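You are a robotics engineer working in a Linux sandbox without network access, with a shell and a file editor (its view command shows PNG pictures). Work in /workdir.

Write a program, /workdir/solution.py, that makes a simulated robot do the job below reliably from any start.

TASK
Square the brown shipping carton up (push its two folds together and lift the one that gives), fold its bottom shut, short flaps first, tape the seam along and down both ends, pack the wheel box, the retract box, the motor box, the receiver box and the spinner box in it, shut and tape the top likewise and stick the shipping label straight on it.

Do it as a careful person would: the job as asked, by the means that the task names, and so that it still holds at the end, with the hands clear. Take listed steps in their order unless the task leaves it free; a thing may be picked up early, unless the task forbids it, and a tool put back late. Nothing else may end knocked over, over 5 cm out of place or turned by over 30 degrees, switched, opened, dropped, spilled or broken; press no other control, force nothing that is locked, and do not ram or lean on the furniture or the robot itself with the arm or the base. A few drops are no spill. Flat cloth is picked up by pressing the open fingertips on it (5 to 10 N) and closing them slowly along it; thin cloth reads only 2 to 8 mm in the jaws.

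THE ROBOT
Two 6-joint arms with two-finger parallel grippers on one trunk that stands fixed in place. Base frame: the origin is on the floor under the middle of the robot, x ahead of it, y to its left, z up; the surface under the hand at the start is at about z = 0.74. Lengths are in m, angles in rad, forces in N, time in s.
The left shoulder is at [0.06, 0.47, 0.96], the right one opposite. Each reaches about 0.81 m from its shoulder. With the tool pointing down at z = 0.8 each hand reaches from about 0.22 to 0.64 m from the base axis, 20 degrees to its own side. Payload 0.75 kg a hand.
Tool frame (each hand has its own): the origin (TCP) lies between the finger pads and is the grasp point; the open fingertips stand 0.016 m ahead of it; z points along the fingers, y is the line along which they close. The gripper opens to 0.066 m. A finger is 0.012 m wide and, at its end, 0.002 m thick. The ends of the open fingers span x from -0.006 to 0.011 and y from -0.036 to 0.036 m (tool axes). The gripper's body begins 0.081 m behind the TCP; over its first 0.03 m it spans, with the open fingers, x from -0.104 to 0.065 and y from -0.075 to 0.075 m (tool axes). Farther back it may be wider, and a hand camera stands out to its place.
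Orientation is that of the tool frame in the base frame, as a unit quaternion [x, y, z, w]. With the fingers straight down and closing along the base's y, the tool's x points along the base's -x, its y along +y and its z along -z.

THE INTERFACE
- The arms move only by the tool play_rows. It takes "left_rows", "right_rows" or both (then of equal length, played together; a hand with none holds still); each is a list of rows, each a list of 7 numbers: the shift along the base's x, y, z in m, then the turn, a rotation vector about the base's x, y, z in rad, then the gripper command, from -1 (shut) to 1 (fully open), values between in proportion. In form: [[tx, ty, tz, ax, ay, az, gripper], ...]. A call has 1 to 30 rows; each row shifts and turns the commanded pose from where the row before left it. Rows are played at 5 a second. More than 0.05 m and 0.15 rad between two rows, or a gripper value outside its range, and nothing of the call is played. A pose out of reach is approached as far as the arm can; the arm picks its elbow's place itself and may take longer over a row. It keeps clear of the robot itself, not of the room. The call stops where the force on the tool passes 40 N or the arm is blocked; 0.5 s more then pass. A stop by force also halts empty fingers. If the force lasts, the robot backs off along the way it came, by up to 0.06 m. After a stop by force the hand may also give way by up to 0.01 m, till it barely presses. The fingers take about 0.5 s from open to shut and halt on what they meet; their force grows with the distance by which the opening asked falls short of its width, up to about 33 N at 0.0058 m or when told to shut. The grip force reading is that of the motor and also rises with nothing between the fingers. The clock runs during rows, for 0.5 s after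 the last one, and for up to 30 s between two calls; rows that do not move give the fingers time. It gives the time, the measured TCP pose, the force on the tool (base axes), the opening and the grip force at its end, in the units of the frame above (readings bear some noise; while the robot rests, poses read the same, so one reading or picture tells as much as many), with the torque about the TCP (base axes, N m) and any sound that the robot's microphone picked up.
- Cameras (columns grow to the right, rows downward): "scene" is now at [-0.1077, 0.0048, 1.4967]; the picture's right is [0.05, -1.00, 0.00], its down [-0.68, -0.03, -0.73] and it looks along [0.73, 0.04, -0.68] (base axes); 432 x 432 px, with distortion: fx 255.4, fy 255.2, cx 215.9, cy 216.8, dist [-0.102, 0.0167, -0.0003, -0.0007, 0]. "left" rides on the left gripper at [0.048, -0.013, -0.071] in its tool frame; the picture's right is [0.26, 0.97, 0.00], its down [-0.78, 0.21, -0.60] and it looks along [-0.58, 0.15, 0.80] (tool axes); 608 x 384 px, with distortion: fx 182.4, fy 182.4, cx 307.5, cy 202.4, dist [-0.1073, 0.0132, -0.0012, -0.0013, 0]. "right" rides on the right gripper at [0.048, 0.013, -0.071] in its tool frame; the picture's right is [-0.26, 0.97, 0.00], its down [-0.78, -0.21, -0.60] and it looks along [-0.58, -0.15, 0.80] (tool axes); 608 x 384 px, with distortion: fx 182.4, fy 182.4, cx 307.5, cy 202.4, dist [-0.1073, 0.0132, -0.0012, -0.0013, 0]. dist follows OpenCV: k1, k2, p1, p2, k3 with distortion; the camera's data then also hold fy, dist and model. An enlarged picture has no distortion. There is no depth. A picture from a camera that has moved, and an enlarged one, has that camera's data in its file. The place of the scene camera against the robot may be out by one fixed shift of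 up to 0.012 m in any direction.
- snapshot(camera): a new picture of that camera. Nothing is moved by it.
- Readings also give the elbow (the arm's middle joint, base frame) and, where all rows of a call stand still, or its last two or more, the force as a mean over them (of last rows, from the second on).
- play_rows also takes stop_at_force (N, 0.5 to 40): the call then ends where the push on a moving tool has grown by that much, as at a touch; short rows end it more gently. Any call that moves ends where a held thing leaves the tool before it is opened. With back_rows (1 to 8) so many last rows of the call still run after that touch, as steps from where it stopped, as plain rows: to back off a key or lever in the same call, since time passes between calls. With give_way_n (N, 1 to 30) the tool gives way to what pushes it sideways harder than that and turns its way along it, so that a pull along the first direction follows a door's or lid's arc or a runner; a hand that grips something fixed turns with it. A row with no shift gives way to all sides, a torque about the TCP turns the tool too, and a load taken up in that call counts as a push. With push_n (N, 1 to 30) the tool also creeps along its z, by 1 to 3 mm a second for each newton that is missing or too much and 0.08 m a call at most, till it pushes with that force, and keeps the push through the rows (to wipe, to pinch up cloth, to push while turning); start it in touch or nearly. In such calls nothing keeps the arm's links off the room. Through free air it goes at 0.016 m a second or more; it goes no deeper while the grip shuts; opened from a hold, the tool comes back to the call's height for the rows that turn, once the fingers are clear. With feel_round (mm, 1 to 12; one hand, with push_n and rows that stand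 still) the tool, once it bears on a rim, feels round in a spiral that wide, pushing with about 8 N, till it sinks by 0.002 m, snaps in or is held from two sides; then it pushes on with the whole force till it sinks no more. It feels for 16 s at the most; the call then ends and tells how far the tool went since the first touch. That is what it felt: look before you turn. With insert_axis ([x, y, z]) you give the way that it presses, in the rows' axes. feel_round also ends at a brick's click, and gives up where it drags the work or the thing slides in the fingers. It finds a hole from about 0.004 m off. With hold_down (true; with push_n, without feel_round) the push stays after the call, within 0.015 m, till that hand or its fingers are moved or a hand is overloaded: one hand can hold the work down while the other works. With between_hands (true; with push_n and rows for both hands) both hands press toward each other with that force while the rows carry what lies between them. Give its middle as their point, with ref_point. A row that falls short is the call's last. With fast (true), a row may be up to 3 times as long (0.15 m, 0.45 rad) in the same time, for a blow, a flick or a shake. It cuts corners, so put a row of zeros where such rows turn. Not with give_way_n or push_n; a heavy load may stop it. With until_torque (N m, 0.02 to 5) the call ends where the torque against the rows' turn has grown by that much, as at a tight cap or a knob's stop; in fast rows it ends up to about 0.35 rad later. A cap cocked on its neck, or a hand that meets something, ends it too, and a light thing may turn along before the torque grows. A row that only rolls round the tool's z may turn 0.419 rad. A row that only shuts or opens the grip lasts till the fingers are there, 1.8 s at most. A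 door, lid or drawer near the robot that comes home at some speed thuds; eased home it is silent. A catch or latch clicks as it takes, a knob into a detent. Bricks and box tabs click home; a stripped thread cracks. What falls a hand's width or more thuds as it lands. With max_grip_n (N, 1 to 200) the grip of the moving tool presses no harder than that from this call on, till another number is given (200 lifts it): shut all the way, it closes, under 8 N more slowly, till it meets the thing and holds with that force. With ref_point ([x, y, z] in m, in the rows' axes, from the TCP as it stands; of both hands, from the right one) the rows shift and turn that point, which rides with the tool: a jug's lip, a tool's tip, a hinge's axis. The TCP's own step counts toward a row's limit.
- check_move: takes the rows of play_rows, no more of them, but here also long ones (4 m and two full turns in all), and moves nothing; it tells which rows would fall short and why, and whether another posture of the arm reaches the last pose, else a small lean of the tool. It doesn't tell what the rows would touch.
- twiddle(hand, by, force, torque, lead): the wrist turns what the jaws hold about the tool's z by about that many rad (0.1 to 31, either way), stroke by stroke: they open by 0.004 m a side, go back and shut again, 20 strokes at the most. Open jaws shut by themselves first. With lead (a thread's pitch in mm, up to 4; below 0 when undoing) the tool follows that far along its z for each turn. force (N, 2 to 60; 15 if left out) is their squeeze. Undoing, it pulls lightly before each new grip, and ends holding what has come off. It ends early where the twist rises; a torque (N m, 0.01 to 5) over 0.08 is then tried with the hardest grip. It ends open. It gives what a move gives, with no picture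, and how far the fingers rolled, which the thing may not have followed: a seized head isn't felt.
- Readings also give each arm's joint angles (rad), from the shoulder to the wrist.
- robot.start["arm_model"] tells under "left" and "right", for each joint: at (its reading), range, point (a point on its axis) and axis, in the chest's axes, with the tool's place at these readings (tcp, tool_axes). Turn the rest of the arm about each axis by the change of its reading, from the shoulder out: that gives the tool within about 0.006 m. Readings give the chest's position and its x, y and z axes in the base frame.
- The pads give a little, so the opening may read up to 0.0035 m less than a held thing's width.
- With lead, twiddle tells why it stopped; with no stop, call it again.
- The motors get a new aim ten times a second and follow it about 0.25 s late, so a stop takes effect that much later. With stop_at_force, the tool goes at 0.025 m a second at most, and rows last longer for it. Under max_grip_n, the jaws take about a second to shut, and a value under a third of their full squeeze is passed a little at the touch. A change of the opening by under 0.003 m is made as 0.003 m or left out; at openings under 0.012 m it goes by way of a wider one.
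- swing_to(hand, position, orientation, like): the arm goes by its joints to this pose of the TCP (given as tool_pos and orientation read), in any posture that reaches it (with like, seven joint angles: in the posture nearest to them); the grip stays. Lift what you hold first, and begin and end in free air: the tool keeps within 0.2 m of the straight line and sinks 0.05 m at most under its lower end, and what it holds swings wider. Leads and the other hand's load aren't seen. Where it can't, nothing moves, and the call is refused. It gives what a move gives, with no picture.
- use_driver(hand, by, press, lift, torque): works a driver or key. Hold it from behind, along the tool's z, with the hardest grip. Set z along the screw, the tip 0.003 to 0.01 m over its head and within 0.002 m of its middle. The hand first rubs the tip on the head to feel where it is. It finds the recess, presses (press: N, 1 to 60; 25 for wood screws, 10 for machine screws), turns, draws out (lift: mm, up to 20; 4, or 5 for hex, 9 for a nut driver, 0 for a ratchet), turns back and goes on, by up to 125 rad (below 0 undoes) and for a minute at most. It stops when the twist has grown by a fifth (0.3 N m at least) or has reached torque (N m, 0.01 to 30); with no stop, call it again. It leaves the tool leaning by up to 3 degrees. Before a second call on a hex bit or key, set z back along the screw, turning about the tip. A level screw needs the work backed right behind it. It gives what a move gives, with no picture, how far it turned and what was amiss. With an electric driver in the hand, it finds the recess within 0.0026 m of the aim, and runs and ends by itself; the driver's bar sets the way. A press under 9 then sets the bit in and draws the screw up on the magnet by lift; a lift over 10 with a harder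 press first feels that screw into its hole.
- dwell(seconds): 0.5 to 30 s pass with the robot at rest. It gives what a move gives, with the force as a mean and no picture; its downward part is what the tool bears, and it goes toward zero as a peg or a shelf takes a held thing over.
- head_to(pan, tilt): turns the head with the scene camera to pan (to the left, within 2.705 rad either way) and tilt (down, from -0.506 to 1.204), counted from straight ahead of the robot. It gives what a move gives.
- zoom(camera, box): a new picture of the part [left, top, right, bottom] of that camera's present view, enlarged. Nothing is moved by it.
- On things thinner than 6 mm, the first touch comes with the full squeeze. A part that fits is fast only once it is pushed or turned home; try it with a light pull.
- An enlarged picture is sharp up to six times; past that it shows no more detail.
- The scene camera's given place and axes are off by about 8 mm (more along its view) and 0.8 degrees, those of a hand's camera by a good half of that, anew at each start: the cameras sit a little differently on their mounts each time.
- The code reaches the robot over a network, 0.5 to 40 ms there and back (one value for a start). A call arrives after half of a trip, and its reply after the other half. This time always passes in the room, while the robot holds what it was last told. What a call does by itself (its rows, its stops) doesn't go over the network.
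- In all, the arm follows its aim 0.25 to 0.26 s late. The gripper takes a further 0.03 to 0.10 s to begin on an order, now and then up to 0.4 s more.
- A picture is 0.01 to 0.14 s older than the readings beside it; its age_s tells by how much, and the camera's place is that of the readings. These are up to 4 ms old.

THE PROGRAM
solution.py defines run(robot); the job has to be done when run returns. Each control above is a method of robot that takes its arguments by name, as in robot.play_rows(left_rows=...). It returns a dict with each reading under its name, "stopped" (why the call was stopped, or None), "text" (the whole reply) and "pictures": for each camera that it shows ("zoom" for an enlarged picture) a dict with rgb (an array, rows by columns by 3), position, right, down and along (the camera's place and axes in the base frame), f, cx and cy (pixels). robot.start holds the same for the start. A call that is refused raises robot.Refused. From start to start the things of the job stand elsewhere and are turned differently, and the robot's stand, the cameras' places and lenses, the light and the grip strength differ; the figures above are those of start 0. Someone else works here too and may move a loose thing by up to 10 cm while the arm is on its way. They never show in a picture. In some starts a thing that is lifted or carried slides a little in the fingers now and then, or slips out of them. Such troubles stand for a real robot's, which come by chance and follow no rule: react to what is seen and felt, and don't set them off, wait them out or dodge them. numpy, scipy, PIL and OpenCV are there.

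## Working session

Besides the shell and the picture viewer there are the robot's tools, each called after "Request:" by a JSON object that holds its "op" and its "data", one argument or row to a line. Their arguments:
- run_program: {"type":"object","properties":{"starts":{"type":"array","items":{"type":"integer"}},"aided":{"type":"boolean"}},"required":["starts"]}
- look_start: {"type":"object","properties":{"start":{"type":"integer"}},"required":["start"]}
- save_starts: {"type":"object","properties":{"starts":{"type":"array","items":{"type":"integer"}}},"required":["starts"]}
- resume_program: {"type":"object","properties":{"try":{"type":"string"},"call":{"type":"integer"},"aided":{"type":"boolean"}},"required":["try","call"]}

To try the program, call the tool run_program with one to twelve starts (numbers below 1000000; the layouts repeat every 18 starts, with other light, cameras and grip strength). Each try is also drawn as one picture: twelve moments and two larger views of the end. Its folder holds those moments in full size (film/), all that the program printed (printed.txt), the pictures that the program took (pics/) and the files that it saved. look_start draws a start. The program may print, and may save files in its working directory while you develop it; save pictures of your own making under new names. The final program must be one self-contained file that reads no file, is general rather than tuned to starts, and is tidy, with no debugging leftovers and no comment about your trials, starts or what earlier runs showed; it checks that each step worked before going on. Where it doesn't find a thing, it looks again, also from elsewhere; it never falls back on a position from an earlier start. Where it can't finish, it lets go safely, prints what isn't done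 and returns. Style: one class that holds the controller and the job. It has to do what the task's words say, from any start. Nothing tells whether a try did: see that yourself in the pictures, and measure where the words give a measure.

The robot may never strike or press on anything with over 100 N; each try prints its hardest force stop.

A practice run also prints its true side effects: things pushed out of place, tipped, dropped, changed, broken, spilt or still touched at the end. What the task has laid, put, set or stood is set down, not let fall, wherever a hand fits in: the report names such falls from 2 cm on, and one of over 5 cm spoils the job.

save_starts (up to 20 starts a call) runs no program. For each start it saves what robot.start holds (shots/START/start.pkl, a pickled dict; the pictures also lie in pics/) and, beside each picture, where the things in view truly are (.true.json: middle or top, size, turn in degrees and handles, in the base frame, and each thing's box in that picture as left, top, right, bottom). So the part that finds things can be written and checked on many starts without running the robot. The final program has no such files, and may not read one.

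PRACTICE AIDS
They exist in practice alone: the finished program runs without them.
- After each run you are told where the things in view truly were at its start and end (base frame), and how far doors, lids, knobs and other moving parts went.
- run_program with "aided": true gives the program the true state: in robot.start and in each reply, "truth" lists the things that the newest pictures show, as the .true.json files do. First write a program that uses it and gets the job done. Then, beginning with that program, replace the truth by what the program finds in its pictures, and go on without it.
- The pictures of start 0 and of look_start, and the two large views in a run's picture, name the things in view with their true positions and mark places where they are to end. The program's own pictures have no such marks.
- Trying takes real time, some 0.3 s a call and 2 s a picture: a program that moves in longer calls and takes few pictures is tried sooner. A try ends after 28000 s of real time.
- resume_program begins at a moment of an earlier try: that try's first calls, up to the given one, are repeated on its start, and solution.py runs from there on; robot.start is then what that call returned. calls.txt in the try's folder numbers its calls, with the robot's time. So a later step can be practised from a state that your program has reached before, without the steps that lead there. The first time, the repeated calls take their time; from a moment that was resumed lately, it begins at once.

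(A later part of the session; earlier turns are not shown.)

```bash
cd /workdir; cat src/b_vision.py src/d_sight.py; cat dev/at.sh; cat dev/sum.sh
```

```text
# Carton: half its inner length, width and height, the flaps' length and the board's thickness.
LONG, WIDE, TALL, FLAP, BOARD = 0.12, 0.085, 0.0467, 0.085, 0.004
DIAGONAL = bearing(vec(LONG + BOARD, WIDE + BOARD))
BOXES = {'wheel': vec(0.085, 0.054, 0.03), 'retract': vec(0.08, 0.048, 0.032), 'motor': vec(0.075, 0.054, 0.04),
         'receiver': vec(0.066, 0.044, 0.024), 'spinner': vec(0.056, 0.054, 0.042)}
LABEL = vec(0.114, 0.076, 0.0004)
LABEL_LEVEL = TABLE + 0.075
LABEL_GRASP = tip_at(X * (0.014 - LABEL[0] / 2), turn(Z, -30) @ frame(X, y=Z))
ROLL = vec(-0.1085, 0.058, 0)
GUN_CENTRE, GUN_WEIGHT = vec(-0.12, 0.045, 0), 3.5
GUN_PINCH, GUN_LEAN = vec(-0.19, 0.0335, -0.016), 42
CARD_RGB = vec(0.6, 0.47, 0.32)

# Colours: hue and its spread in degrees, least and most saturation, least brightness.
COLOURS = {'warm': (31, 22, 0.2, 0.7, 0.2), 'carton': (31, 11, 0.3, 0.64, 0.08), 'tape': (34, 9, 0.62, 1.1, 0.12), 'gun': (3, 12, 0.27, 1.1, 0.12),
           'wheel': (48, 8, 0.55, 1.1, 0.2), 'retract': (40, 100, -1, 0.17, 0.27), 'motor': (219, 10, 0.48, 1.1, 0.08),
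           'receiver': (140, 30, 0.27, 1.1, 0.08), 'spinner': (355, 23, 0.3, 1.1, 0.1), 'label': (40, 100, -1, 0.17, 0.45)}
FINGERS = np.array([[[x, y * side, z] for xs, ys, z in (((-0.003, 0.009), (0.033, 0.035), 0.015),
                                                        ((-0.006, 0.0155), (0.033, 0.044), -0.013))
                     for x in xs for y in ys] for side in (-1, 1)])
CUBE = np.array([[i, j, k] for i in (-0.5, 0.5) for j in (-0.5, 0.5) for k in (-0.5, 0.5)])


def block(middle, *edges):
    return middle + CUBE @ np.array(edges)


def slab(start, end, rise, thickness):
    """A board that stands on the line from start to end."""
    return block((start + end + rise + thickness) / 2, end - start, rise, thickness)


def disc(middle, radius, height):
    return np.array([middle + heading(a) * radius + Z * height * k for a in range(0, 360, 15) for k in (-0.5, 0.5)])


def placed(pose, solids):
    return pose[0] + solids @ pose[1].T


def flat_pose(x, y, yaw, z):
    return vec(x, y, z), turn(Z, yaw)


def gun_layers():
    """The tape gun's coloured parts: origin in the roller, z along it, the handle towards -x."""
    handle = np.tile(block(vec(-0.2355, 0.0335, 0), X * 0.121, Y * 0.022, Z * 0.028), (6, 1))
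    ribbon = np.tile(slab(vec(-0.06, 0.085, -0.024), vec(-0.006, -0.008, -0.024), Z * 0.048, X * 0.001), (6, 1))
    return [(np.array([handle, disc(ROLL + Z * 0.025, 0.038, 0.001)]), ['gun']),
            (np.array([handle, disc(ROLL, 0.055, 0.048), ribbon]), ['gun', 'tape'])]


def gun_grasp(lay, lean=GUN_LEAN):
    """The hand's pose on the gun that lies thus."""
    return compose(lay, tip_at(GUN_PINCH, leaning(-X * lean, x=X)))


def cramped(lay):
    """Whether the gun that lies thus is too near the trunk for the leaning hand."""
    return placed(lay, GUN_PINCH)[0] < 0.365


def alike(lay, other):
    return np.linalg.norm(placed(lay, GUN_CENTRE) - placed(other, GUN_CENTRE)) < 0.02 and lay[1][:, 0] @ other[1][:, 0] > cos(10)


def box_layers(name):
    return [(CUBE[None] * BOXES[name], [name])]


def clearance(points, things):
    """How far points on the table keep from things, given by their place and size."""
    return min((np.abs((points[..., :2] - place[:2]) @ turn(Z, place[2])[:2, :2]) - size[:2] / 2).max(-1).min()
               for place, size in things)


def finger_room(place, things):
    """The room that the things leave for the open fingers beside a box."""
    return clearance(placed(flat_pose(*place), CUBE * vec(0.03, 0.08, 0)), things)


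def label_solids(droop):
    """The label in three parts, hanging from its -x end."""
    parts = [turn(Y, droop * k) @ X * LABEL[0] / 3 for k in (0, 1, 1.3)]
    ends = np.cumsum([-X * LABEL[0] / 2] + parts, axis=0)
    return np.array([block(end + part / 2, part, Y * LABEL[1], Z * LABEL[2]) for end, part in zip(ends, parts)])


def carton_solids(shear, upper, lower):
    """Walls and flaps, x along the seam and z along the tube. Flaps go right, far, left, near; 90 is shut."""
    across = heading(shear) * WIDE
    corners = [-X * LONG - across, X * LONG - across, X * LONG + across, -X * LONG + across]
    solids = []
    for i, (a, b) in enumerate(zip(corners, corners[1:] + corners[:1])):
        along = unit(b - a)
        out = np.cross(along, Z)
        solids.append(slab(a - Z * TALL, b - Z * TALL, 2 * TALL * Z, out * BOARD))
        for up, angle in ((Z, upper[i]), (-Z, lower[i])):
            hinge = up * (TALL + BOARD * (i % 2 == 0))
            solids.append(slab(a + hinge + along * 0.003, b + hinge - along * 0.003,
                               FLAP * (up * cos(angle) - out * sin(angle)), BOARD * (out * cos(angle) + up * sin(angle))))
    return np.array(solids)


def carton_pose(stance, x, y, seam, shear):
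    """Lying, its upper flaps point to the left of the way `seam`; on stilts, it stands on its lower flaps."""
    if stance == 'lying':
        return vec(x, y, TABLE + BOARD + WIDE * sin(shear)), turn(Z, seam) @ turn(X, -90)
    return vec(x, y, TABLE + TALL + BOARD + (FLAP if stance == 'on stilts' else BOARD)), turn(Z, seam)


def make_view(picture, gain):
    rgb, f = picture['rgb'], vec(picture['f'], picture.get('fy', picture['f']))
    centre = vec(picture['cx'], picture['cy'])
    if picture.get('dist') is not None:
        rgb = cv2.undistort(rgb, np.array([[f[0], 0, centre[0]], [0, f[1], centre[1]], Z]), np.array(picture['dist']))
    axes = np.column_stack([picture['right'], picture['down'], picture['along']])
    return tinted({'rgb': cv2.GaussianBlur(rgb.astype(np.float32) / 255, (0, 0), 0.7), 'f': f, 'centre': centre,
                   'pose': (np.array(picture['position']), axes)}, gain)


def tinted(view, gain):
    rgb = (view['rgb'] * gain).astype(np.float32)
    h, s, v = cv2.split(cv2.cvtColor(rgb, cv2.COLOR_RGB2HSV))
    return dict(view, rgb=rgb, hsv=(np.where(s < 0.075, 40, h), s, v))


def whitened(view):
    """The view with its white parts at a set brightness."""
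    h, s, v = view['hsv']
    return tinted(view, 0.8 / max(0.3, np.percentile(v * (s < 0.17), 98)))


def eye(view, bias, slip):
    """Where the camera truly was, given the joints' errors and its own error on its mount."""
    pose = view['mount'][0] + slip[:3], spin(slip[3:]) @ view['mount'][1]
    return compose(forward(view['camera'], view['joints'] + bias), pose) if view['camera'] in HANDS else pose


def project(view, points):
    seen = (points - view['pose'][0]) @ view['pose'][1]
    return view['centre'] + view['f'] * seen[..., :2] / np.maximum(seen[..., 2:], 0.01)


def likeness(view, *colours, dark=0, hiding=()):
    """1 where the view has one of the colours, 0 or `dark` where other things or the dark robot may hide them, else -1."""
    h, s, v = view['hsv']
    like = np.where((s < 0.3) & (v < 0.26) | (v < 0.08), dark, -1).astype(np.float32)
    for colour in (*hiding, *colours):
        hue, spread, pale, rich, dim = COLOURS[colour]
        like[(np.abs(wrap(h - hue)) < spread) & (s > pale) & (s < rich) & (v > dim)] = colour in colours
    return like


def paint(drawing, shape):
    cover = np.zeros(shape, np.uint8)
    for solid in np.clip(drawing * 16, -1e6, 1e6).astype(np.int32):
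        cv2.fillConvexPoly(cover, cv2.convexHull(solid), 1, shift=4)
    return cover


def sample(image, pixels):
    return map_coordinates(image, [pixels[..., 1], pixels[..., 0]], order=1)


def trace(view, like, drawing, reach):
    """Match points of the drawn solids' common outline with edges of the coloured area near them."""
    marks = []
    for k, solid in enumerate(drawing):
        hull = cv2.convexHull(solid.astype(np.float32), returnPoints=False).ravel()
        for i, j in zip(hull, np.roll(hull, -1)):
            count = min(200, round(np.linalg.norm(solid[j] - solid[i]) / 5))
            marks += [(k, i, j, (n + 0.5) / count) for n in range(count)]
    marks = np.reshape(marks, (-1, 4))
    (k, i, j), t = marks[:, :3].T.astype(int), marks[:, 3:]
    points, along = drawing[k, i] * (1 - t) + drawing[k, j] * t, drawing[k, j] - drawing[k, i]
    normals = along[:, ::-1] * vec(1, -1) / np.linalg.norm(along, axis=1, keepdims=True)
    cover = paint(drawing, like.shape).astype(np.float32)
    outer = (sample(cover, points + 2 * normals) + sample(cover, points + 5 * normals) < 0.2) \
        & (sample(cover, points - normals) > 0.5)
    span = np.arange(-reach - 3, reach + 3.1, 0.5)
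    lines = points[:, None] + normals[:, None] * span[:, None]
    kind = sample(like, lines)
    rgb = np.stack([sample(view['rgb'][..., c], lines) for c in range(3)], -1)
    strength = np.linalg.norm(rgb[:, 7:-5] - rgb[:, 5:-7], axis=2) * (kind[:, :-12] > 0.5) * (kind[:, 12:] < -0.5)
    strength = strength * (1 - 0.5 * (span[6:-6] / reach) ** 2)
    found = outer & (strength.max(1) > 0.01)
    edges = lines[np.arange(len(lines)), 6 + strength.argmax(1)]
    open_to_view = outer & (np.abs(kind[:, [0, -1]]).min(1) > 0.5)
    return (k[found], i[found], j[found], t[found], normals[found], edges[found]), (found | open_to_view).sum()


def overlay(draw, guess, spread, likes):
    """Roughly the parameters for which the drawn solids cover most of the coloured area and least else."""
    small = [like[::2, ::2] for like in likes]

    def score(x):
        return sum(like[paint(d / 2, like.shape) > 0].sum() for like, d in zip(small, draw(x)))

    x, best = guess, score(guess)
    for size in (1, 0.5, 0.25, 0.12, 0.06):
        for _ in range(12):
            before = best
            for step in np.r_[np.diag(spread), -np.diag(spread)] * size:
                if (new := score(x + step)) > best:
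                    x, best = x + step, new
            if best == before:
                break
    return x, best


def fit(draw, x, guess, spread, views, likes, reaches):
    """The parameters that lay the outlines on the edges, and the share of the outlines that then has an edge."""
    for reach in reaches:
        traces = [trace(*seen, reach) for seen in zip(views, likes, draw(x))]

        def errors(x):
            gaps = [((d[k, i] * (1 - t) + d[k, j] * t - edges) * normals).sum(1)
                    for d, ((k, i, j, t, normals, edges), _) in zip(draw(x), traces)]
            gaps = np.concatenate(gaps)
            return np.r_[gaps / (1 + (3 * gaps / reach) ** 2) ** 0.25, 2 * (x - guess) / spread]

        result = least_squares(errors, x, x_scale=spread, max_nfev=6)
        x = result.x
    near = np.abs(result.fun[:-len(x)]) < 1.3
    return x, near.sum() / max(20, sum(count for _, count in traces))



    # Sight

    def look(self, camera, middle=None, size=None):
        """A view from a camera; with a middle and a size, an enlarged one of that space."""
        joints = self.joints(camera) - self.bias[camera] if camera in HANDS else None
        if middle is None:
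            picture = self.call('snapshot', camera=camera)['pictures'][camera]
        else:
            lens = self.corrected(dict(self.lens[camera], joints=joints))
            whole = vec(*lens['rgb'].shape[1::-1]) - 1
            part = whole * np.clip(size * lens['f'][0] / np.linalg.norm(middle - lens['pose'][0]) / whole[1], 0.17, 1)
            corner = np.clip(project(lens, middle) - part / 2, 0, whole - part)
            picture = self.call('zoom', camera=camera, box=[round(v) for v in (*corner, *corner + part)])['pictures']['zoom']
        view = make_view(picture, self.gain[camera])
        view.update(camera=camera, joints=joints, mount=view['pose'])
        if camera in HANDS:
            view['mount'] = compose(invert(forward(camera, joints)), view['pose'])
        if middle is None:
            self.lens[camera] = view
        return self.corrected(view)

    def corrected(self, view):
        return dict(view, pose=eye(view, self.bias.get(view['camera']), self.slip[view['camera']]))

    def solids(self, place, upper, rocked=0.0):
        rock = Z * TALL - turn(X, rocked) @ Z * TALL, turn(X, rocked)
        return placed(compose(carton_pose(self.stance, *place), rock), carton_solids(place[3], upper, self.lower))

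    def middle(self):
        return carton_pose(self.stance, *self.place)[0]

    def match(self, views, shear=0.5, flaps=1):
        """Fit the carton to the views and tell how well it fits; the numbers say how unsure its angles are."""
        likes = [likeness(v, 'carton', 'tape') for v in views]
        if self.stance == 'lying':
            shear, flaps = shear if shear > 1 else 0.01, 0.01

        def draw(x):
            solids = self.solids(x[:4], x[4:8], x[8])
            return [project(v, solids) for v in views]

        guess = np.r_[self.place, self.upper, 0]
        spread = np.r_[0.04, 0.04, 12, shear, np.ones(4) * flaps, 2 if self.stance == 'upright' and len(views) > 1 else 0.01]
        rough = overlay(lambda x: draw(np.r_[x, guess[4:]]), self.place, spread[:4] * vec(1, 1, 1, shear > 1), likes)[0]
        x, quality = fit(draw, np.r_[rough, guess[4:]], guess, spread, views, likes, (10, 6, 3))
        return x[:4], x[4:8], quality

    def survey(self, cameras=CAMERAS, **unsure):
        """Find the carton anew and tell how far it is from where it was thought to be."""
        for size in (0.55, 0.9):
            place, upper, quality = self.match([self.look(c, self.middle(), size) for c in cameras], **unsure)
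            if quality > 0.55:
                change = np.linalg.norm((place - self.place) * vec(1, 1, 0.002, 0))
                self.place, self.upper = place, upper
                return change
        raise RuntimeError('the carton is not seen in the shape that it should have')

    def tell_apart(self, *uppers):
        """Find whether the carton is as it was, as expected or has its upper flaps at one of these sets of angles."""
        states = [(self.stance, self.place, upper, self.lower) for upper in (self.upper, *uppers)] + self.expected
        views, qualities = [self.look(c, vec(0.4, 0.02, 0.82), 0.65) for c in CAMERAS], []
        for self.stance, self.place, self.upper, self.lower in states:
            qualities.append(self.match(views, shear=10, flaps=8)[2])
        self.stance, self.place, self.upper, self.lower = states[np.argmax(qualities)]
        self.survey(shear=10, flaps=8)
        self.expected = []

    def locate(self, layers, views, pose_of, guesses, spread, **unseen):
        """Fit a thing, given as layers of solids with their colours, from the best of some guesses."""
        seen = [(v, solids, likeness(v, *colours, **unseen)) for v in views for solids, colours in layers]
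        likes = [like for _, _, like in seen]

        def draw(x):
            pose = pose_of(x)
            return [project(v, placed(pose, solids)) for v, solids, _ in seen]

        rough = max((overlay(draw, guess, spread, likes) for guess in guesses), key=lambda found: found[1])[0]
        return fit(draw, rough, rough, spread, [v for v, _, _ in seen], likes, (8, 5, 3))

    def patches(self, view, colour, z, radius):
        """Middles of the clearest patches of a colour, of about this radius, at a level over the table."""
        step = 0.005
        grid = np.stack(np.meshgrid(np.arange(0.15, 0.85, step), np.arange(-0.68, 0.68, step), z), -1)[:, :, 0]
        coloured = sample((likeness(view, colour) > 0).astype(float), project(view, grid))
        clarity = gaussian_filter(coloured, 0.6 * radius / step) - gaussian_filter(coloured, 1.8 * radius / step)
        peaks = (clarity == maximum_filter(clarity, round(2 * radius / step))) & (clarity > 0.12)
        return grid[peaks][np.argsort(-clarity[peaks]), :2]

    def balance(self, views):
        """Take the white balance of a camera from the carton's board."""
        solids = self.solids(self.place, self.upper)
        board = [v['rgb'][(paint(project(v, solids), v['rgb'].shape[:2]) > 0) & (likeness(v, 'warm') > 0)] for v in views]
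        if sum(map(len, board)) < 500:
            raise RuntimeError('the flat carton is not found')
        gain = CARD_RGB / np.median(np.concatenate(board), axis=0)
        self.gain[views[0]['camera']] *= gain
        return [tinted(v, gain) for v in views]

    def centre_on_fingers(self, views):
        """The shift of a hand camera on its mount, from the outline of the open fingers."""
        view = dict(views[0], rgb=np.percentile([v['rgb'] for v in views], 85, axis=0))
        dark = np.where(view['rgb'].max(2) < 0.3, 1, -1).astype(np.float32)
        return fit(lambda x: [project(dict(view, pose=shifted(view['mount'], x)), FINGERS)],
                   np.zeros(3), np.zeros(3), np.full(3, 0.005), [view], [dark], (14, 7, 3, 2))[0]

    def calibrate(self):
        """Find the joints' and the cameras' errors from many views of the flat carton's outline."""
        self.call('head_to', pan=0.0, tilt=0.85)
        self.park(*HANDS)
        self.balance([self.look('scene')])
        for _ in range(3):
            self.survey(['scene'])
            views = {h: [self.look(h)] for h in HANDS}
            for q in OUTLOOKS:
                self.travel(**{h: forward(h, q) for h in HANDS})
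                for h in HANDS:
                    views[h].append(self.look(h))
            self.park(*HANDS)
            if self.survey(['scene']) < 0.004 and self.adjust(views) > 0.7:
                return
        raise RuntimeError('the cameras do not agree about the flat carton')

    def adjust(self, views):
        views = {c: self.balance(v) for c, v in dict(views, scene=[self.look('scene', self.middle(), 0.6)]).items()}
        likes = {c: [likeness(v, 'carton') for v in views[c]] for c in CAMERAS}

        def draw(x, cameras=CAMERAS):
            solids = self.solids(np.r_[x[:3], self.place[3]], self.upper)
            errors = dict(zip(CAMERAS, x[3:].reshape(3, 2, 6)))
            return [project(dict(v, pose=eye(v, *errors[c])), solids) for c in cameras for v in views[c]]

        arm, mount = vec(0.02, 0.02, 0.02, 0.04, 0.04, 0.05), np.repeat([0.0005, 0.005], 3)
        spread = np.r_[0.03, 0.03, 3, arm, np.repeat([0.008, 0.012], 3), arm, mount, arm, mount]
        guess = np.r_[self.place[:3], np.zeros(36)]
        for h, at in zip(HANDS, (15, 27)):
            guess[at + 6:at + 9] = self.centre_on_fingers(views[h])
        x = guess.copy()
        for h, at in zip(HANDS, (15, 27)):
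            x[at:at + 6] = overlay(lambda b: draw(np.r_[x[:at], b, x[at + 6:]], [h]), np.zeros(6), arm, likes[h])[0]
        x, quality = fit(draw, x, guess, spread, *(sum((a[c] for c in CAMERAS), []) for a in (views, likes)), (12, 8, 4, 3, 3))
        self.place[:3] = x[:3]
        for c, (bias, slip) in zip(CAMERAS, x[3:].reshape(3, 2, 6)):
            self.slip[c] = slip
            if c in HANDS:
                self.goal[c] = self.goal[c] + bias - self.bias[c]
                self.bias[c] = bias
        return quality
#!/bin/bash
# usage: at.sh "RUN:call:code" ...  resume at any logged call (state = latest saved before it; aim, goal from the log)
cd /workdir; python3 - "$@" <<'P'
import sys,pickle
T={}
for a in sys.argv[1:]:
    run,n,x=a.split(':',2); n=int(n)
    st=[l.split()[1] for l in open(f'/workdir/runs/{run}/printed.txt') if l.startswith('SAVED ') and int(l.split()[2])<=n][-1]
    T[int(run.split('start')[1].split('_')[0])]=(run,st,n,x); print(run,st,n)
open('/workdir/dev/m8.py','w').write(open('/workdir/dev/p1.py').read()+open('/workdir/dev/full.py').read()+f'''
def main(robot,S):
    T={T!r}
    run,st,n,x=list(T.values())[0] if DRY else T[int(os.getcwd().split('start')[-1].split('_')[0])]
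    s=Dev(robot,run+'/'+st,n); S.append(s)
    _,s.aim,s.goal,r=[e for e in pickle.load(open(f'/workdir/runs/{{run}}/log2.pkl','rb')) if e[0]<=n][-1]
    if DRY: robot.r.update(r); robot.aim=dict(s.aim); s.now=dict(robot.r)
    s.jaws={{h:-1 if r[h+'_grip_force']>5 or r[h+'_finger_gap']<0.003 else r[h+'_finger_gap']/0.033-1 for h in HANDS}}
    exec(x,dict(globals(),s=s))
''')
P
cat src/[a-y]_*.py dev/dv.py dev/g.py dev/m8.py > solution.py; python3 dev/dry.py | grep -v 'left q'
#!/bin/bash
# short summary of each start of a run
for d in /workdir/runs/$1_start*; do echo "== $(basename $d): $(grep SAVED $d/printed.txt | awk '{printf "%s ",$2}' | sed 's/[0-9][0-9]//g') [$(grep SAVED $d/printed.txt | tail -1 | cut -d' ' -f2-)]"; grep -v '^ *$' $d/printed.txt | grep 'leant\|GAVE\|stopped\|thud\|Error\|ALL DONE\|OOR\|Stopped\|Trouble\|label s\|snap, rip\|Refused' | sed 's/; the commanded pose is now the measured one//; s/ play_rows>/>/' | cut -c1-150 | tail -${N:-5}; done
```

```bash
cd /workdir; cat dev/lg.py; cat dev/res.sh; cat dev/dv.py | head -120; cat dev/g.py | head -80
```

```text
exec(open('/workdir/src/a_geometry.py').read())
import pickle,sys,glob
run,a,b=sys.argv[1],int(sys.argv[2]),int(sys.argv[3])
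st=sorted(glob.glob(f'/workdir/runs/{sys.argv[4] if len(sys.argv)>4 else run}/*.state'))
if st: bias=pickle.load(open(st[0],'rb'))['bias']
else:
    l=[l for l in open(f'/workdir/runs/{run}/printed.txt') if l.startswith('calib')][-1].split('|')
    bias={h:np.array(eval(l[i+1]))/1e3 for i,h in enumerate(HANDS)}
I=lambda v,k=1:','.join(f'{x*k:.0f}' for x in v)
for n,aim,goal,r in pickle.load(open(f'/workdir/runs/{run}/log2.pkl','rb')):
    if a<=n<=b:
        o=str(n)
        for h in HANDS:
            p,R=forward(h,np.delete(r[h+'_joint angles'],2)+bias[h]); g,G=forward(h,goal[h]); tip=p+R[:,2]*TIP
            o+=f" | {h[0]} {I(tip,1e3)} e {I(tip-g-G[:,2]*TIP,1e3)} r {I(np.degrees(rotvec_of(R@G.T)))} F {I(r[h+'_contact_force'])} g{r[h+'_finger_gap']*1e3:.0f}"
        print(o)
#!/bin/bash
# usage: res.sh "RUN/state:first:last[:extra code]" ...   one entry per start; prints the resume call numbers
cd /workdir; python3 - "$@" <<'P'
import sys,re
T={}
for a in sys.argv[1:]:
    st,f,l,*x=a.split(':',3); run,name=st.split('/')
    n=int([l_.split()[2] for l_ in open(f'/workdir/runs/{run}/printed.txt') if l_.startswith('SAVED '+name+' ')][0])
    T[int(run.split('start')[1].split('_')[0])]=(st,n,int(f),int(l),x[0] if x else ''); print(run,n)
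open('/workdir/dev/m8.py','w').write(open('/workdir/dev/p1.py').read()+open('/workdir/dev/full.py').read()+f'''
def main(robot,S):
    T={T!r}
    st,n,f,l,x=list(T.values())[0] if DRY else T[int(os.getcwd().split('start')[-1].split('_')[0])]
    s=Dev(robot,st,n); S.append(s); exec(x,globals(),{{'s':s}}); job(s,f,l)
''')
P
bash dev/mk.sh dev/m8.py ${1%%:*} | grep -v 'left q'

import os, pickle, traceback, time
from PIL import Image
np.set_printoptions(precision=3, suppress=True, linewidth=200)
DRY='dry' in os.getcwd()
def variant(): return int(os.getcwd().split('start')[-1].split('_')[0].split('/')[0])//18
def I(v,k=1): return ','.join(f'{x*k:.0f}' for x in v)
def _drawn(view,drawing):
    o=(np.clip(view['rgb'],0,1)*255).astype(np.uint8).copy()
    for s in drawing: cv2.polylines(o,[cv2.convexHull((np.clip(s,-1e4,1e4)*16).astype(np.int32))],True,(0,255,0),1,cv2.LINE_AA,4)
    return o
_fit=fit; _K=[0]; LASTQ=[1]
def fit(draw,x,guess,spread,views,likes,reaches):
    if DRY: return guess.copy(),1.0
    x,q=_fit(draw,x,guess,spread,views,likes,reaches); _K[0]+=1; LASTQ[0]=q
    ims=[_drawn(v,d) for v,d in list(zip(views,draw(x)))[:3]]
    Image.fromarray(np.hstack([cv2.resize(m,(m.shape[1]*384//m.shape[0],384)) for m in ims])).save(f'fit{_K[0]:03d}.jpg',quality=90)
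    return x,q
if DRY: overlay=lambda draw,guess,spread,likes:(guess.copy(),1)
class Dev(Packer):
    def __init__(s,robot,state=None,n=0):
        s.n=n; s.log=[]; s.v={}; s.last=robot.start; s.T={}; s.verbose=False; s.tracing=''
        Packer.__init__(s,robot)
        if state:
            if '_start' not in state: state=state.replace('/','_start%s/'%('5' if DRY else os.getcwd().split('start')[-1].split('_')[0]))
            d=pickle.load(open('/workdir/runs/'+state+'.state','rb')); now=s.now; s.__dict__.update(d); s.now=s.now if DRY else now
    def call(s,name,**k):
        r=Packer.call(s,name,**k); s.heard+='rip snap' if DRY else ''; s.n+=1; s.last=r
        if r.get('truth'): s.T.update({t['name'].replace('brown shipping carton ',''):dict(t,n=s.n) for t in r['truth']})
        if name=='play_rows': s.log.append((s.n,dict(s.aim),dict(s.goal),{k:v for k,v in r.items() if k not in('pictures','text','truth')}))
        ex=[l for l in r['text'].split('\n') if not l.startswith(('stops so far','clock','left_','right_','chest','head pan','left joints allow','right joints allow','picture','zoom','camera')) and 'times; it has' not in l and l.strip() not in ('','taken')]
        if ex and name not in('zoom','snapshot'): print(f'  <{s.n} {name}>',' / '.join(ex).replace('out of reach, approached as far as the arm can','OOR')[:200])
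        if s.tracing and name=='play_rows':
            s.show('',[h for h in HANDS if h+'_rows' in k])
            if s.tracing!='-': s.flaps(only=s.tracing,snap=True)
        return r
    def save(s,name):
        d={k:v for k,v in s.__dict__.items() if k not in('robot','log','last','tracing','verbose') and not callable(v)}; d['now']={k:v for k,v in s.now.items() if k!='pictures'}
        pickle.dump(d,open(name+'.state','wb')); print('SAVED',name,s.n,'t',round(s.now['clock']))
    def show(s,tag='',hands=HANDS):
        o=f'[{s.n}] {tag}'
        for h in hands:
            m=s.miss(h); o+=f' | {h[0]} p {I(s.pose(h)[0],1e3)} e {I(m[:3],1e3)} r {I(np.degrees(m[3:]))}'+(f' T {I(s.trim[h],1e3)}' if abs(s.trim[h]).max()>0.03 else '')+f' g {s.gap(h)*1e3:.0f}'
        print(o)
    def peek(s,P,size,name,cam='scene'):
        v=s.look(cam,P,size)
        if not DRY: Image.fromarray((np.clip(v['rgb'],0,1)*255).astype(np.uint8)).save(name+'.png'); pickle.dump(dict(v,hsv=None,truth=s.last.get('truth')),open(name+'.pkl','wb'))
        return v
    def true_carton(s):
        ok=lambda k:k in s.T and s.T[k]['n']>=s.n-2
        for a,b in(('front wall','back wall'),('left wall','right wall')):
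            if ok(a) and ok(b): return f" true {I((vec(*s.T[a]['centre'])+s.T[b]['centre'])/2,1e3)} yaw {s.T.get('inside',{}).get('yaw',0)+180:.0f}"
        return f" in {I(s.T['inside']['top'],1e3)} yaw {s.T['inside']['yaw']+180:.0f}" if ok('inside') else ''
    def flaps(s,tag='',snap=False,only='flap'):
        if snap: s.look('scene')
        o='   '+str(tag)+':'
        for k,t in sorted(s.T.items()):
            if 'now' in t and (only in k or k=='left wall') and (abs(t['now'])>2 or k=='front bottom flap') and t['n']>=s.n-3: o+=' '+''.join(w[0] if w!='back' else 'k' for w in k.split())+f"={t['now']:.0f}"
        print(o+s.true_carton())
    def survey(s,cameras=CAMERAS,**k):
        try: return Packer.survey(s,cameras,**k)
        finally: s.flaps(f'[{s.n}] f{_K[0]} see{len(cameras)} q{LASTQ[0]:.2f} {I(s.place*vec(1e3,1e3,1,1))} u {I(s.upper)}')
    def balance(s,v): return v if DRY else Packer.balance(s,v)
    def adjust(s,v):
        q=Packer.adjust(s,v); print('calib',round(q,2),I(s.place*vec(1e3,1e3,1,1)),'|',' | '.join(I(s.bias[h],1e3) for h in HANDS),'|',I(s.slip['scene'],1e3),s.true_carton()); return q
    def roll(s,*marks,**k):
        for m in marks:
            r=Packer.roll(s,m,**k)
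            if s.verbose: gunline(s,I(m),True)
        return r
    def thing(s,name,tag=''):
        t=s.T.get(name); print('   ',tag,name,{k:v for k,v in t.items() if k in('centre','top','yaw','tilt')} if t else None); return t
def run(robot):
    S=[]
    try: main(robot,S)
    except Exception: print(('DRY ' if DRY else '')+traceback.format_exc()[-(900 if DRY else 500):])
    if S and not DRY: pickle.dump(S[0].log,open('log2.pkl','wb'))
    print(' '*3000)
def truegun(s,snap=True):
    """Gun frame from the truth."""
    if snap: s.look('scene')
    t=s.T.get('red tape gun'); G=compose(s.pose('left'),s.gun)
    if DRY or not t or t['n']<s.n-1: return G
    def res(v):
        R=spin(v)@G[1]; hx=np.hypot(*R[:2,0])
        return np.r_[(R@vec(-0.094,-0.017,0)-vec(*t['handles'][0])+t['centre'])/0.0004,(np.degrees(np.arccos(R[2,2]))-t['tilt'])/0.3,wrap(bearing(R[:,0])-t['yaw'])/0.3*min(1,hx*2)]
    R=spin(least_squares(res,np.zeros(3)).x)@G[1]; return vec(*t['centre'])+R@vec(0.1415,-0.0505,0),R
def gunline(s,tag='',snap=False):
    G=truegun(s,snap); c,d,W=s.axes(); p=G[0]-c; h=-G[1][:,0]; e=G[0]-compose(s.pose('left'),s.gun)[0]
    print(f"[{s.n}] {tag} | s {p@d*1e3:.0f} w {p@W*1e3:.0f} z {(p[2]-s.top())*1e3:.0f} phi {np.degrees(np.arctan2(h[2],h@d)):.0f} tau {-np.degrees(np.arcsin(G[1][2,2])):.1f} yaw {np.degrees(np.arcsin(G[1][:,2]@d)):.1f} err {I([e@d,e@W,e[2]],1e3)} g {s.gap('left')*1e3:.0f}")
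if DRY:
    Dev.find_gun=Dev.fit_gun=lambda s,*c:(vec(0.595,0.28,0.769),np.eye(3)); _g=Dev.gap; Dev.gap=lambda s,h:0.022 if s.jaws[h]<-0.9 else _g(s,h)
def runno(): return 0 if DRY else int(os.getcwd().split('/')[-1][:3])
if DRY: FRICTION=FRICTION*0
def farpeek(s,name):
    c,d,W=s.axes(); s.travel(left=(c+d*0.22+W*0.02+Z*(s.top()+0.03),leaning(W*15,x=d))); s.peek(c+d*0.124+Z*(s.top()-0.03),0.2,name,'left'); s.park('left')
```

```bash
cd /workdir; for r in 60 65 70; do echo == $r; sed -n '/SAVED .*stow/h;${x;p}' runs/108_start$r/printed.txt; awk '/SAVED (19|22)stow/{f=1} f' runs/108_start$r/printed.txt | cut -c1-170 | head -24; done
```

```text
== 60
SAVED 22stow 674 t 790
SAVED 19stow 550 t 671
   f80 receiver scene q1.00 err 4,5 -0 z 0
   f81 spinner scene q1.00 err 6,3 -0 z -1
   f82 motor right q0.77 err 5,5 1 z -2
   f83 motor right q0.86 err 5,5 0 z -2
   [572] f84 see1 q0.91 371,63,41,89 u -14,-0,-19,2: kbf=89 ktf=-19 fbf=89 ftf=-15 lw=92 rbf=90 true 370,60,794 yaw 40
   f85 feel motor q0.62 err along 3 -> 4 age 0
[585] stowed motor 364,53,767 yaw -140.0 tilt 4 | s,w -12,-3 age 0 g 66 hand 330,-381,1067 e -0,-1,7 T 0,0,0,0,0,0
SAVED 20stow 585 t 703
   f87 receiver scene q1.00 err 4,5 -0 z -0
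   f88 spinner scene q1.00 err 6,3 -0 z -1
   draw receiver 516,-352,18,752 by 50,0,0
   f89 receiver right q1.00 err 7,5 0 z -3
[599] drawn receiver 563,-361,752 yaw 18.0 tilt 0 | s,w -132,-446 age 0 g 0 hand 575,-355,780 e 1,-5,-2 T -8,4,-12,17,0,-19
   f90 receiver scene q1.00 err 5,5 0 z -0
   f91 spinner scene q1.00 err 6,3 -0 z -1
   f92 receiver right q0.96 err 8,6 0 z -3
   f93 receiver right q0.99 err 9,6 0 z -2
   [626] f94 see1 q0.90 371,63,41,89 u -14,-0,-19,2: ktf=-19 ftf=-15 lw=92 rbf=90 true 370,60,794 yaw 40
   f95 feel receiver q0.71 err along 4 -> 3 age 0
[641] stowed receiver 425,110,823 yaw 41.0 tilt 1 | s,w 72,0 age 0 g 66 hand 331,-380,1064 e 1,-0,4 T 0,0,0,0,0,0
SAVED 21stow 641 t 757
   f97 spinner scene q1.00 err 6,3 -0 z -1
   f98 spinner right q1.00 err 7,4 0 z -2
== 65
SAVED 19stow 568 t 640
SAVED 19stow 568 t 640
   [571] f86 see1 q0.87 371,61,41,89 u -16,-1,-17,3: ktf=-17 ftf=-16 lbf=90 lw=92 rbf=90 true 369,61,792 yaw 41
   [637] f88 see3 q0.44 371,61,41,89 u 48,90,48,90: kbf=90 ktf=-17 ftf=2 ltf=54 lw=92 rtf=91 in 316,124,748 yaw 7
Trouble: the carton is not seen in the shape that it should have.
   [646] f96 see3 q0.85 322,126,7,87 u 4,95,-13,95: kbf=90 ktf=-17 ftf=2 ltf=54 lw=92 rtf=91 in 316,124,748 yaw 7
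   [649] f97 see1 q0.65 321,127,7,87 u 4,94,-13,95: kbf=90 ktf=-17 ftf=2 ltf=54 lw=92 rbf=90 rtf=91 true 319,124,792 yaw 7
  <658 play_rows> right hand OOR: row 7 (row 7: the arm would meet the robot's body; short by 0.006 m and 0.07 rad)
Trouble: a move was cut short (out of reach).
  <659 play_rows> right hand OOR: row 1 (row 1: the arm is stretched; short by 0.0 m and 0.052 rad)
   [669] f105 see3 q0.83 302,127,3,87 u 0,94,-15,95: kbf=90 ktf=-17 ltf=55 lw=92 rtf=91 in 295,126,748 yaw 3
   [672] f106 see1 q0.72 301,128,3,87 u 0,94,-14,95: kbf=90 ktf=-17 ltf=55 lw=92 rbf=90 rtf=91 true 298,126,792 yaw 3
  <679 play_rows> right hand OOR: row 1 (row 1: the arm would meet the robot's body; short by 0.022 m and 0.07 rad)
Trouble: a move was cut short (out of reach).
   [690] f114 see3 q0.86 301,128,3,87 u -1,92,-15,95: kbf=90 ktf=-17 ltf=55 lw=92 rtf=91 in 295,127,748 yaw 3
   [693] f115 see1 q0.71 301,128,2,88 u -1,92,-14,95: kbf=90 ktf=-17 ltf=55 lw=92 rbf=90 rtf=91 true 298,128,793 yaw 3
  <700 play_rows> right hand OOR: row 1 (row 1: the arm would meet the robot's body; short by 0.025 m and 0.07 rad)
Trouble: a move was cut short (out of reach).
GAVE UP
                                                                                                                                                                          
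== 70
SAVED 19stow 598 t 671
SAVED 19stow 598 t 671
   [601] f92 see1 q0.82 372,66,41,88 u -16,-1,-17,2: ktf=-17 ftf=-17 lw=92 rbf=90 true 370,68,793 yaw 42
  <641 play_rows> stopped in row 1 (left hand): the force on the tool passed its limit at 40 N (the readings are from after the stop); the commanded pose is now the measu
Trouble: a move was cut short (stopped in row 1 (left hand): the force on the tool passed its limit at 40 N (the readings are from after the stop); the commanded pose is 
   [652] f100 see3 q0.68 340,75,28,89 u 53,90,41,91: ftf=52 ltf=86 lw=92 rtf=92 in 335,75,748 yaw 29
   [654] f101 see1 q0.87 340,75,28,89 u 53,90,41,91: kbf=90 ftf=52 ltf=86 lw=92 rtf=92 true 337,76,793 yaw 29
   [680] f102 see3 q0.77 377,27,38,88 u 52,91,46,90: ktf=3 ftf=50 ltf=86 lw=92 rtf=91 in 373,25,748 yaw 39
SAVED 20crease 680 t 775
SAVED 21fold 680 t 775
   [682] f103 see1 q0.89 377,26,38,88 u 52,91,46,90: ktf=3 ftf=50 ltf=86 lw=92 rtf=91 true 374,27,793 yaw 39
  <686 play_rows> stopped in row 5 (right hand): the held thing left the tool; the commanded pose is now the measured one
   [694] f104 see3 q0.79 361,51,41,88 u 50,91,45,91: ktf=2 ftf=49 ltf=86 lw=92 in 357,51,748 yaw 42
   [696] f105 see1 q0.87 361,51,41,88 u 50,91,45,91: kbf=90 ktf=2 ftf=49 lbf=90 ltf=86 lw=92 rtf=91 in 357,51,748 yaw 42
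   [702] f106 see1 q0.91 374,69,43,88 u 89,90,92,90: kbf=90 ktf=2 fbf=90 ftf=90 lbf=90 ltf=90 lw=92 rtf=91 in 369,69,748 yaw 43
SAVED 22hold 702 t 810
Trouble: the tape does not take hold on the near wall.
   [779] f123 see3 q0.81 373,71,43,88 u 53,91,44,86: kbf=90 ktf=2 ftf=51 lbf=90 ltf=86 lw=92
   [781] f124 see1 q0.86 373,71,43,88 u 52,91,44,86: kbf=90 ktf=2 fbf=90 ftf=51 lbf=90 ltf=86 lw=92 rtf=91 true 370,72,792 yaw 43
   [789] f125 see1 q0.92 386,88,44,88 u 89,90,92,90: kbf=90 ktf=2 fbf=90 ftf=90 lbf=90 ltf=90 lw=92 rbf=90 rtf=91
SAVED 23hold 789 t 919
Trouble: the tape does not take hold on the near wall.
   [861] f142 see3 q0.79 385,88,44,88 u 53,91,57,91: kbf=90 ktf=2 ftf=51 lbf=90 ltf=86 lw=92 rtf=91
   [863] f143 see1 q0.90 385,89,44,88 u 53,91,57,91: kbf=90 ktf=2 ftf=51 lbf=90 ltf=86 lw=92 rbf=90 rtf=91 true 382,91,792 yaw 43
  <868 play_rows> stopped in row 3 (right hand): the held thing left the tool; the commanded pose is now the measured one
```

```bash
cd /workdir; python3 dev/lg.py 108_start65 572 612; echo;  python3 dev/lg.py 108_start62 1 1; grep -n 'SAVED' runs/108_start62/printed.txt | tail -5
```

```text
572 | l 450,184,901 e -1,3,-0 r 2,1,-0 F 1,-0,3 g0 | r 260,-39,896 e 0,-3,-3 r -2,1,-0 F 0,1,3 g0
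573 | l 451,181,897 e -0,-0,-4 r 0,0,0 F 9,-5,-1 g0 | r 261,-38,890 e 1,-2,-8 r -1,0,-0 F 3,8,-1 g0
574 | l 449,181,898 e -3,-1,-3 r 0,1,-0 F 1,-0,-4 g0 | r 260,-36,898 e 0,0,-1 r -0,0,-0 F 2,3,-4 g0
575 | l 452,179,903 e 1,-2,2 r -0,-0,-0 F 8,-4,-2 g0 | r 260,-36,898 e 0,0,-1 r -0,0,-0 F 2,4,-5 g0
576 | l 393,131,848 e 2,2,6 r -0,-1,0 F 0,0,6 g0 | r 312,21,837 e -8,5,5 r 1,-0,0 F -2,1,8 g0
577 | l 392,131,842 e 1,2,0 r 0,-0,0 F -0,1,4 g0 | r 312,21,837 e -7,5,5 r 1,-0,1 F -1,1,7 g0
578 | l 391,131,841 e 0,2,-1 r 0,-0,0 F 0,1,4 g0 | r 305,-2,813 e 6,0,5 r 1,-1,-0 F -1,-5,4 g0
579 | l 386,126,841 e -5,-2,-0 r 0,-0,-1 F -2,-1,5 g0 | r 280,-20,798 e -4,-4,-1 r -2,-0,-0 F -4,-8,1 g0
580 | l 386,126,841 e -5,-2,-0 r 0,-0,-1 F -1,-1,5 g0 | r 313,10,808 e -1,-1,0 r 0,-0,-0 F 5,10,-2 g0
581 | l 385,126,841 e -5,-2,-1 r 0,-0,-1 F -1,-1,4 g0 | r 313,8,961 e -1,-3,-7 r -2,1,0 F 0,1,-5 g0
582 | l 385,127,841 e -6,-2,-1 r 0,0,-1 F -1,-1,4 g0 | r 433,-28,977 e -35,22,-10 r -2,-35,53 F -9,-8,-3 g0
583 | l 385,127,841 e -6,-2,-1 r 0,0,-1 F -1,-2,4 g0 | r 468,-52,981 e -0,-2,-5 r -2,0,-0 F -11,-8,-3 g0
584 | l 385,127,841 e -6,-2,-1 r 0,0,-1 F -2,-2,4 g0 | r 468,-52,942 e 0,-2,-5 r -1,0,-0 F 2,1,4 g0
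585 | l 385,127,841 e -6,-2,-1 r 0,0,-1 F -0,-1,4 g0 | r 449,-31,891 e 0,-3,-3 r -1,0,-1 F 1,1,2 g0
586 | l 385,127,840 e -6,-2,-2 r 0,0,-1 F -2,-1,3 g0 | r 447,-28,892 e -2,0,-2 r -0,0,0 F -1,-0,1 g0
587 | l 385,127,840 e -6,-2,-2 r 0,0,-1 F -0,-3,4 g0 | r 447,-27,893 e -1,1,-1 r -0,0,0 F 0,2,-1 g0
588 | l 385,127,840 e -6,-2,-2 r 0,0,-1 F -1,-1,4 g0 | r 446,-26,894 e 1,-1,-2 r -0,0,-0 F 3,2,-3 g0
589 | l 385,127,840 e -6,-2,-2 r 0,0,-1 F -1,-2,4 g0 | r 442,-22,894 e 0,-1,-3 r -0,0,-0 F 2,0,-3 g0
590 | l 385,127,840 e -6,-2,-2 r 0,0,-1 F -1,-2,4 g0 | r 444,-19,900 e 4,-1,2 r 0,-0,-1 F 10,7,-2 g0
591 | l 385,127,840 e -6,-2,-2 r 0,0,-1 F -2,-1,4 g0 | r 439,-18,899 e 2,-3,-0 r -0,0,-0 F 0,-3,-3 g0
592 | l 385,127,840 e -6,-2,-2 r 0,0,-1 F -2,-1,5 g0 | r 437,-14,899 e 3,-2,-1 r -0,0,-1 F 8,5,-2 g0
593 | l 385,127,840 e -6,-2,-2 r 0,0,-1 F -1,0,4 g0 | r 435,-11,902 e 4,-2,2 r -0,-0,-0 F 9,4,-2 g0
594 | l 385,127,840 e -6,-2,-2 r 0,0,-1 F -2,0,4 g0 | r 433,-8,903 e 5,-2,2 r 0,-0,-1 F 3,-4,-1 g0
595 | l 385,127,840 e -6,-2,-2 r 0,0,-1 F -2,1,5 g0 | r 426,-2,902 e -0,1,1 r -0,-0,-0 F 1,-4,1 g0
596 | l 385,127,840 e -6,-2,-2 r 0,0,-1 F -2,-0,4 g0 | r 422,1,901 e -1,0,1 r -0,-0,0 F -4,-7,0 g0
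597 | l 385,127,840 e -6,-2,-2 r 0,0,-1 F -2,0,4 g0 | r 422,2,899 e 1,-1,-1 r -0,0,-0 F -5,-11,0 g0
598 | l 386,129,839 e -5,1,-2 r 1,0,-0 F -4,2,4 g0 | r 417,8,899 e -1,1,-0 r -0,0,-0 F -1,-6,0 g0
599 | l 386,129,839 e -5,1,-2 r 1,0,-0 F -4,2,4 g0 | r 415,12,895 e 3,-2,-0 r -0,-0,-0 F -1,-6,3 g0
600 | l 388,132,839 e -2,4,-3 r 1,0,-0 F -3,2,4 g0 | r 402,24,891 e -5,4,1 r 0,-0,0 F 4,-2,4 g0
601 | l 388,132,838 e -3,4,-4 r 1,0,-0 F -2,3,4 g0 | r 402,25,883 e 1,-0,-1 r -0,0,-0 F 2,-4,4 g0
602 | l 389,133,838 e -2,4,-4 r 1,0,-0 F -3,5,4 g0 | r 396,30,874 e -1,-0,-2 r 0,0,-0 F 3,-3,4 g0
603 | l 389,133,838 e -2,4,-4 r 1,0,-0 F -2,3,3 g0 | r 393,33,865 e -1,-1,-3 r -0,0,0 F -3,-10,2 g0
604 | l 389,134,838 e -1,5,-4 r 1,0,-0 F -2,3,4 g0 | r 388,39,855 e -4,3,-2 r -0,-0,0 F -1,-7,2 g0
605 | l 389,133,838 e -2,5,-4 r 1,0,-0 F -2,3,4 g0 | r 382,29,820 e -9,-9,-23 r -3,1,0 F 1,1,3 g0
606 | l 389,130,972 e -1,1,-3 r 2,1,-0 F 1,-1,-4 g0 | r 382,29,820 e -9,-9,-23 r -3,1,0 F 1,0,2 g0
607 | l 276,175,992 e 0,1,6 r 0,-1,0 F 4,-4,2 g0 | r 381,28,818 e -10,-10,-25 r -3,1,0 F 1,-0,2 g0
608 | l 276,176,948 e 0,2,2 r 1,-0,0 F 1,-0,2 g0 | r 382,27,818 e -9,-10,-25 r -3,1,0 F 0,-0,2 g0
609 | l 297,153,898 e 0,4,3 r 1,-0,0 F -3,4,0 g0 | r 382,27,818 e -9,-11,-25 r -4,1,0 F -0,0,2 g0
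610 | l 296,148,895 e -1,-1,-0 r -0,-0,-0 F -2,2,1 g0 | r 382,27,818 e -9,-11,-25 r -4,1,0 F -0,-0,2 g0
611 | l 298,148,895 e -1,1,-2 r 0,0,-0 F -3,5,0 g0 | r 382,27,818 e -9,-11,-25 r -4,1,0 F 0,0,2 g0
612 | l 301,145,898 e -0,-0,0 r -0,0,0 F -3,5,-0 g0 | r 382,27,818 e -9,-11,-25 r -4,1,0 F -0,0,2 g0

106:SAVED 19stow 636 t 662
109:SAVED 20fold 703 t 742
112:SAVED 21hold 713 t 754
126:SAVED 22tape 778 t 850
133:SAVED 23stick 827 t 917
```

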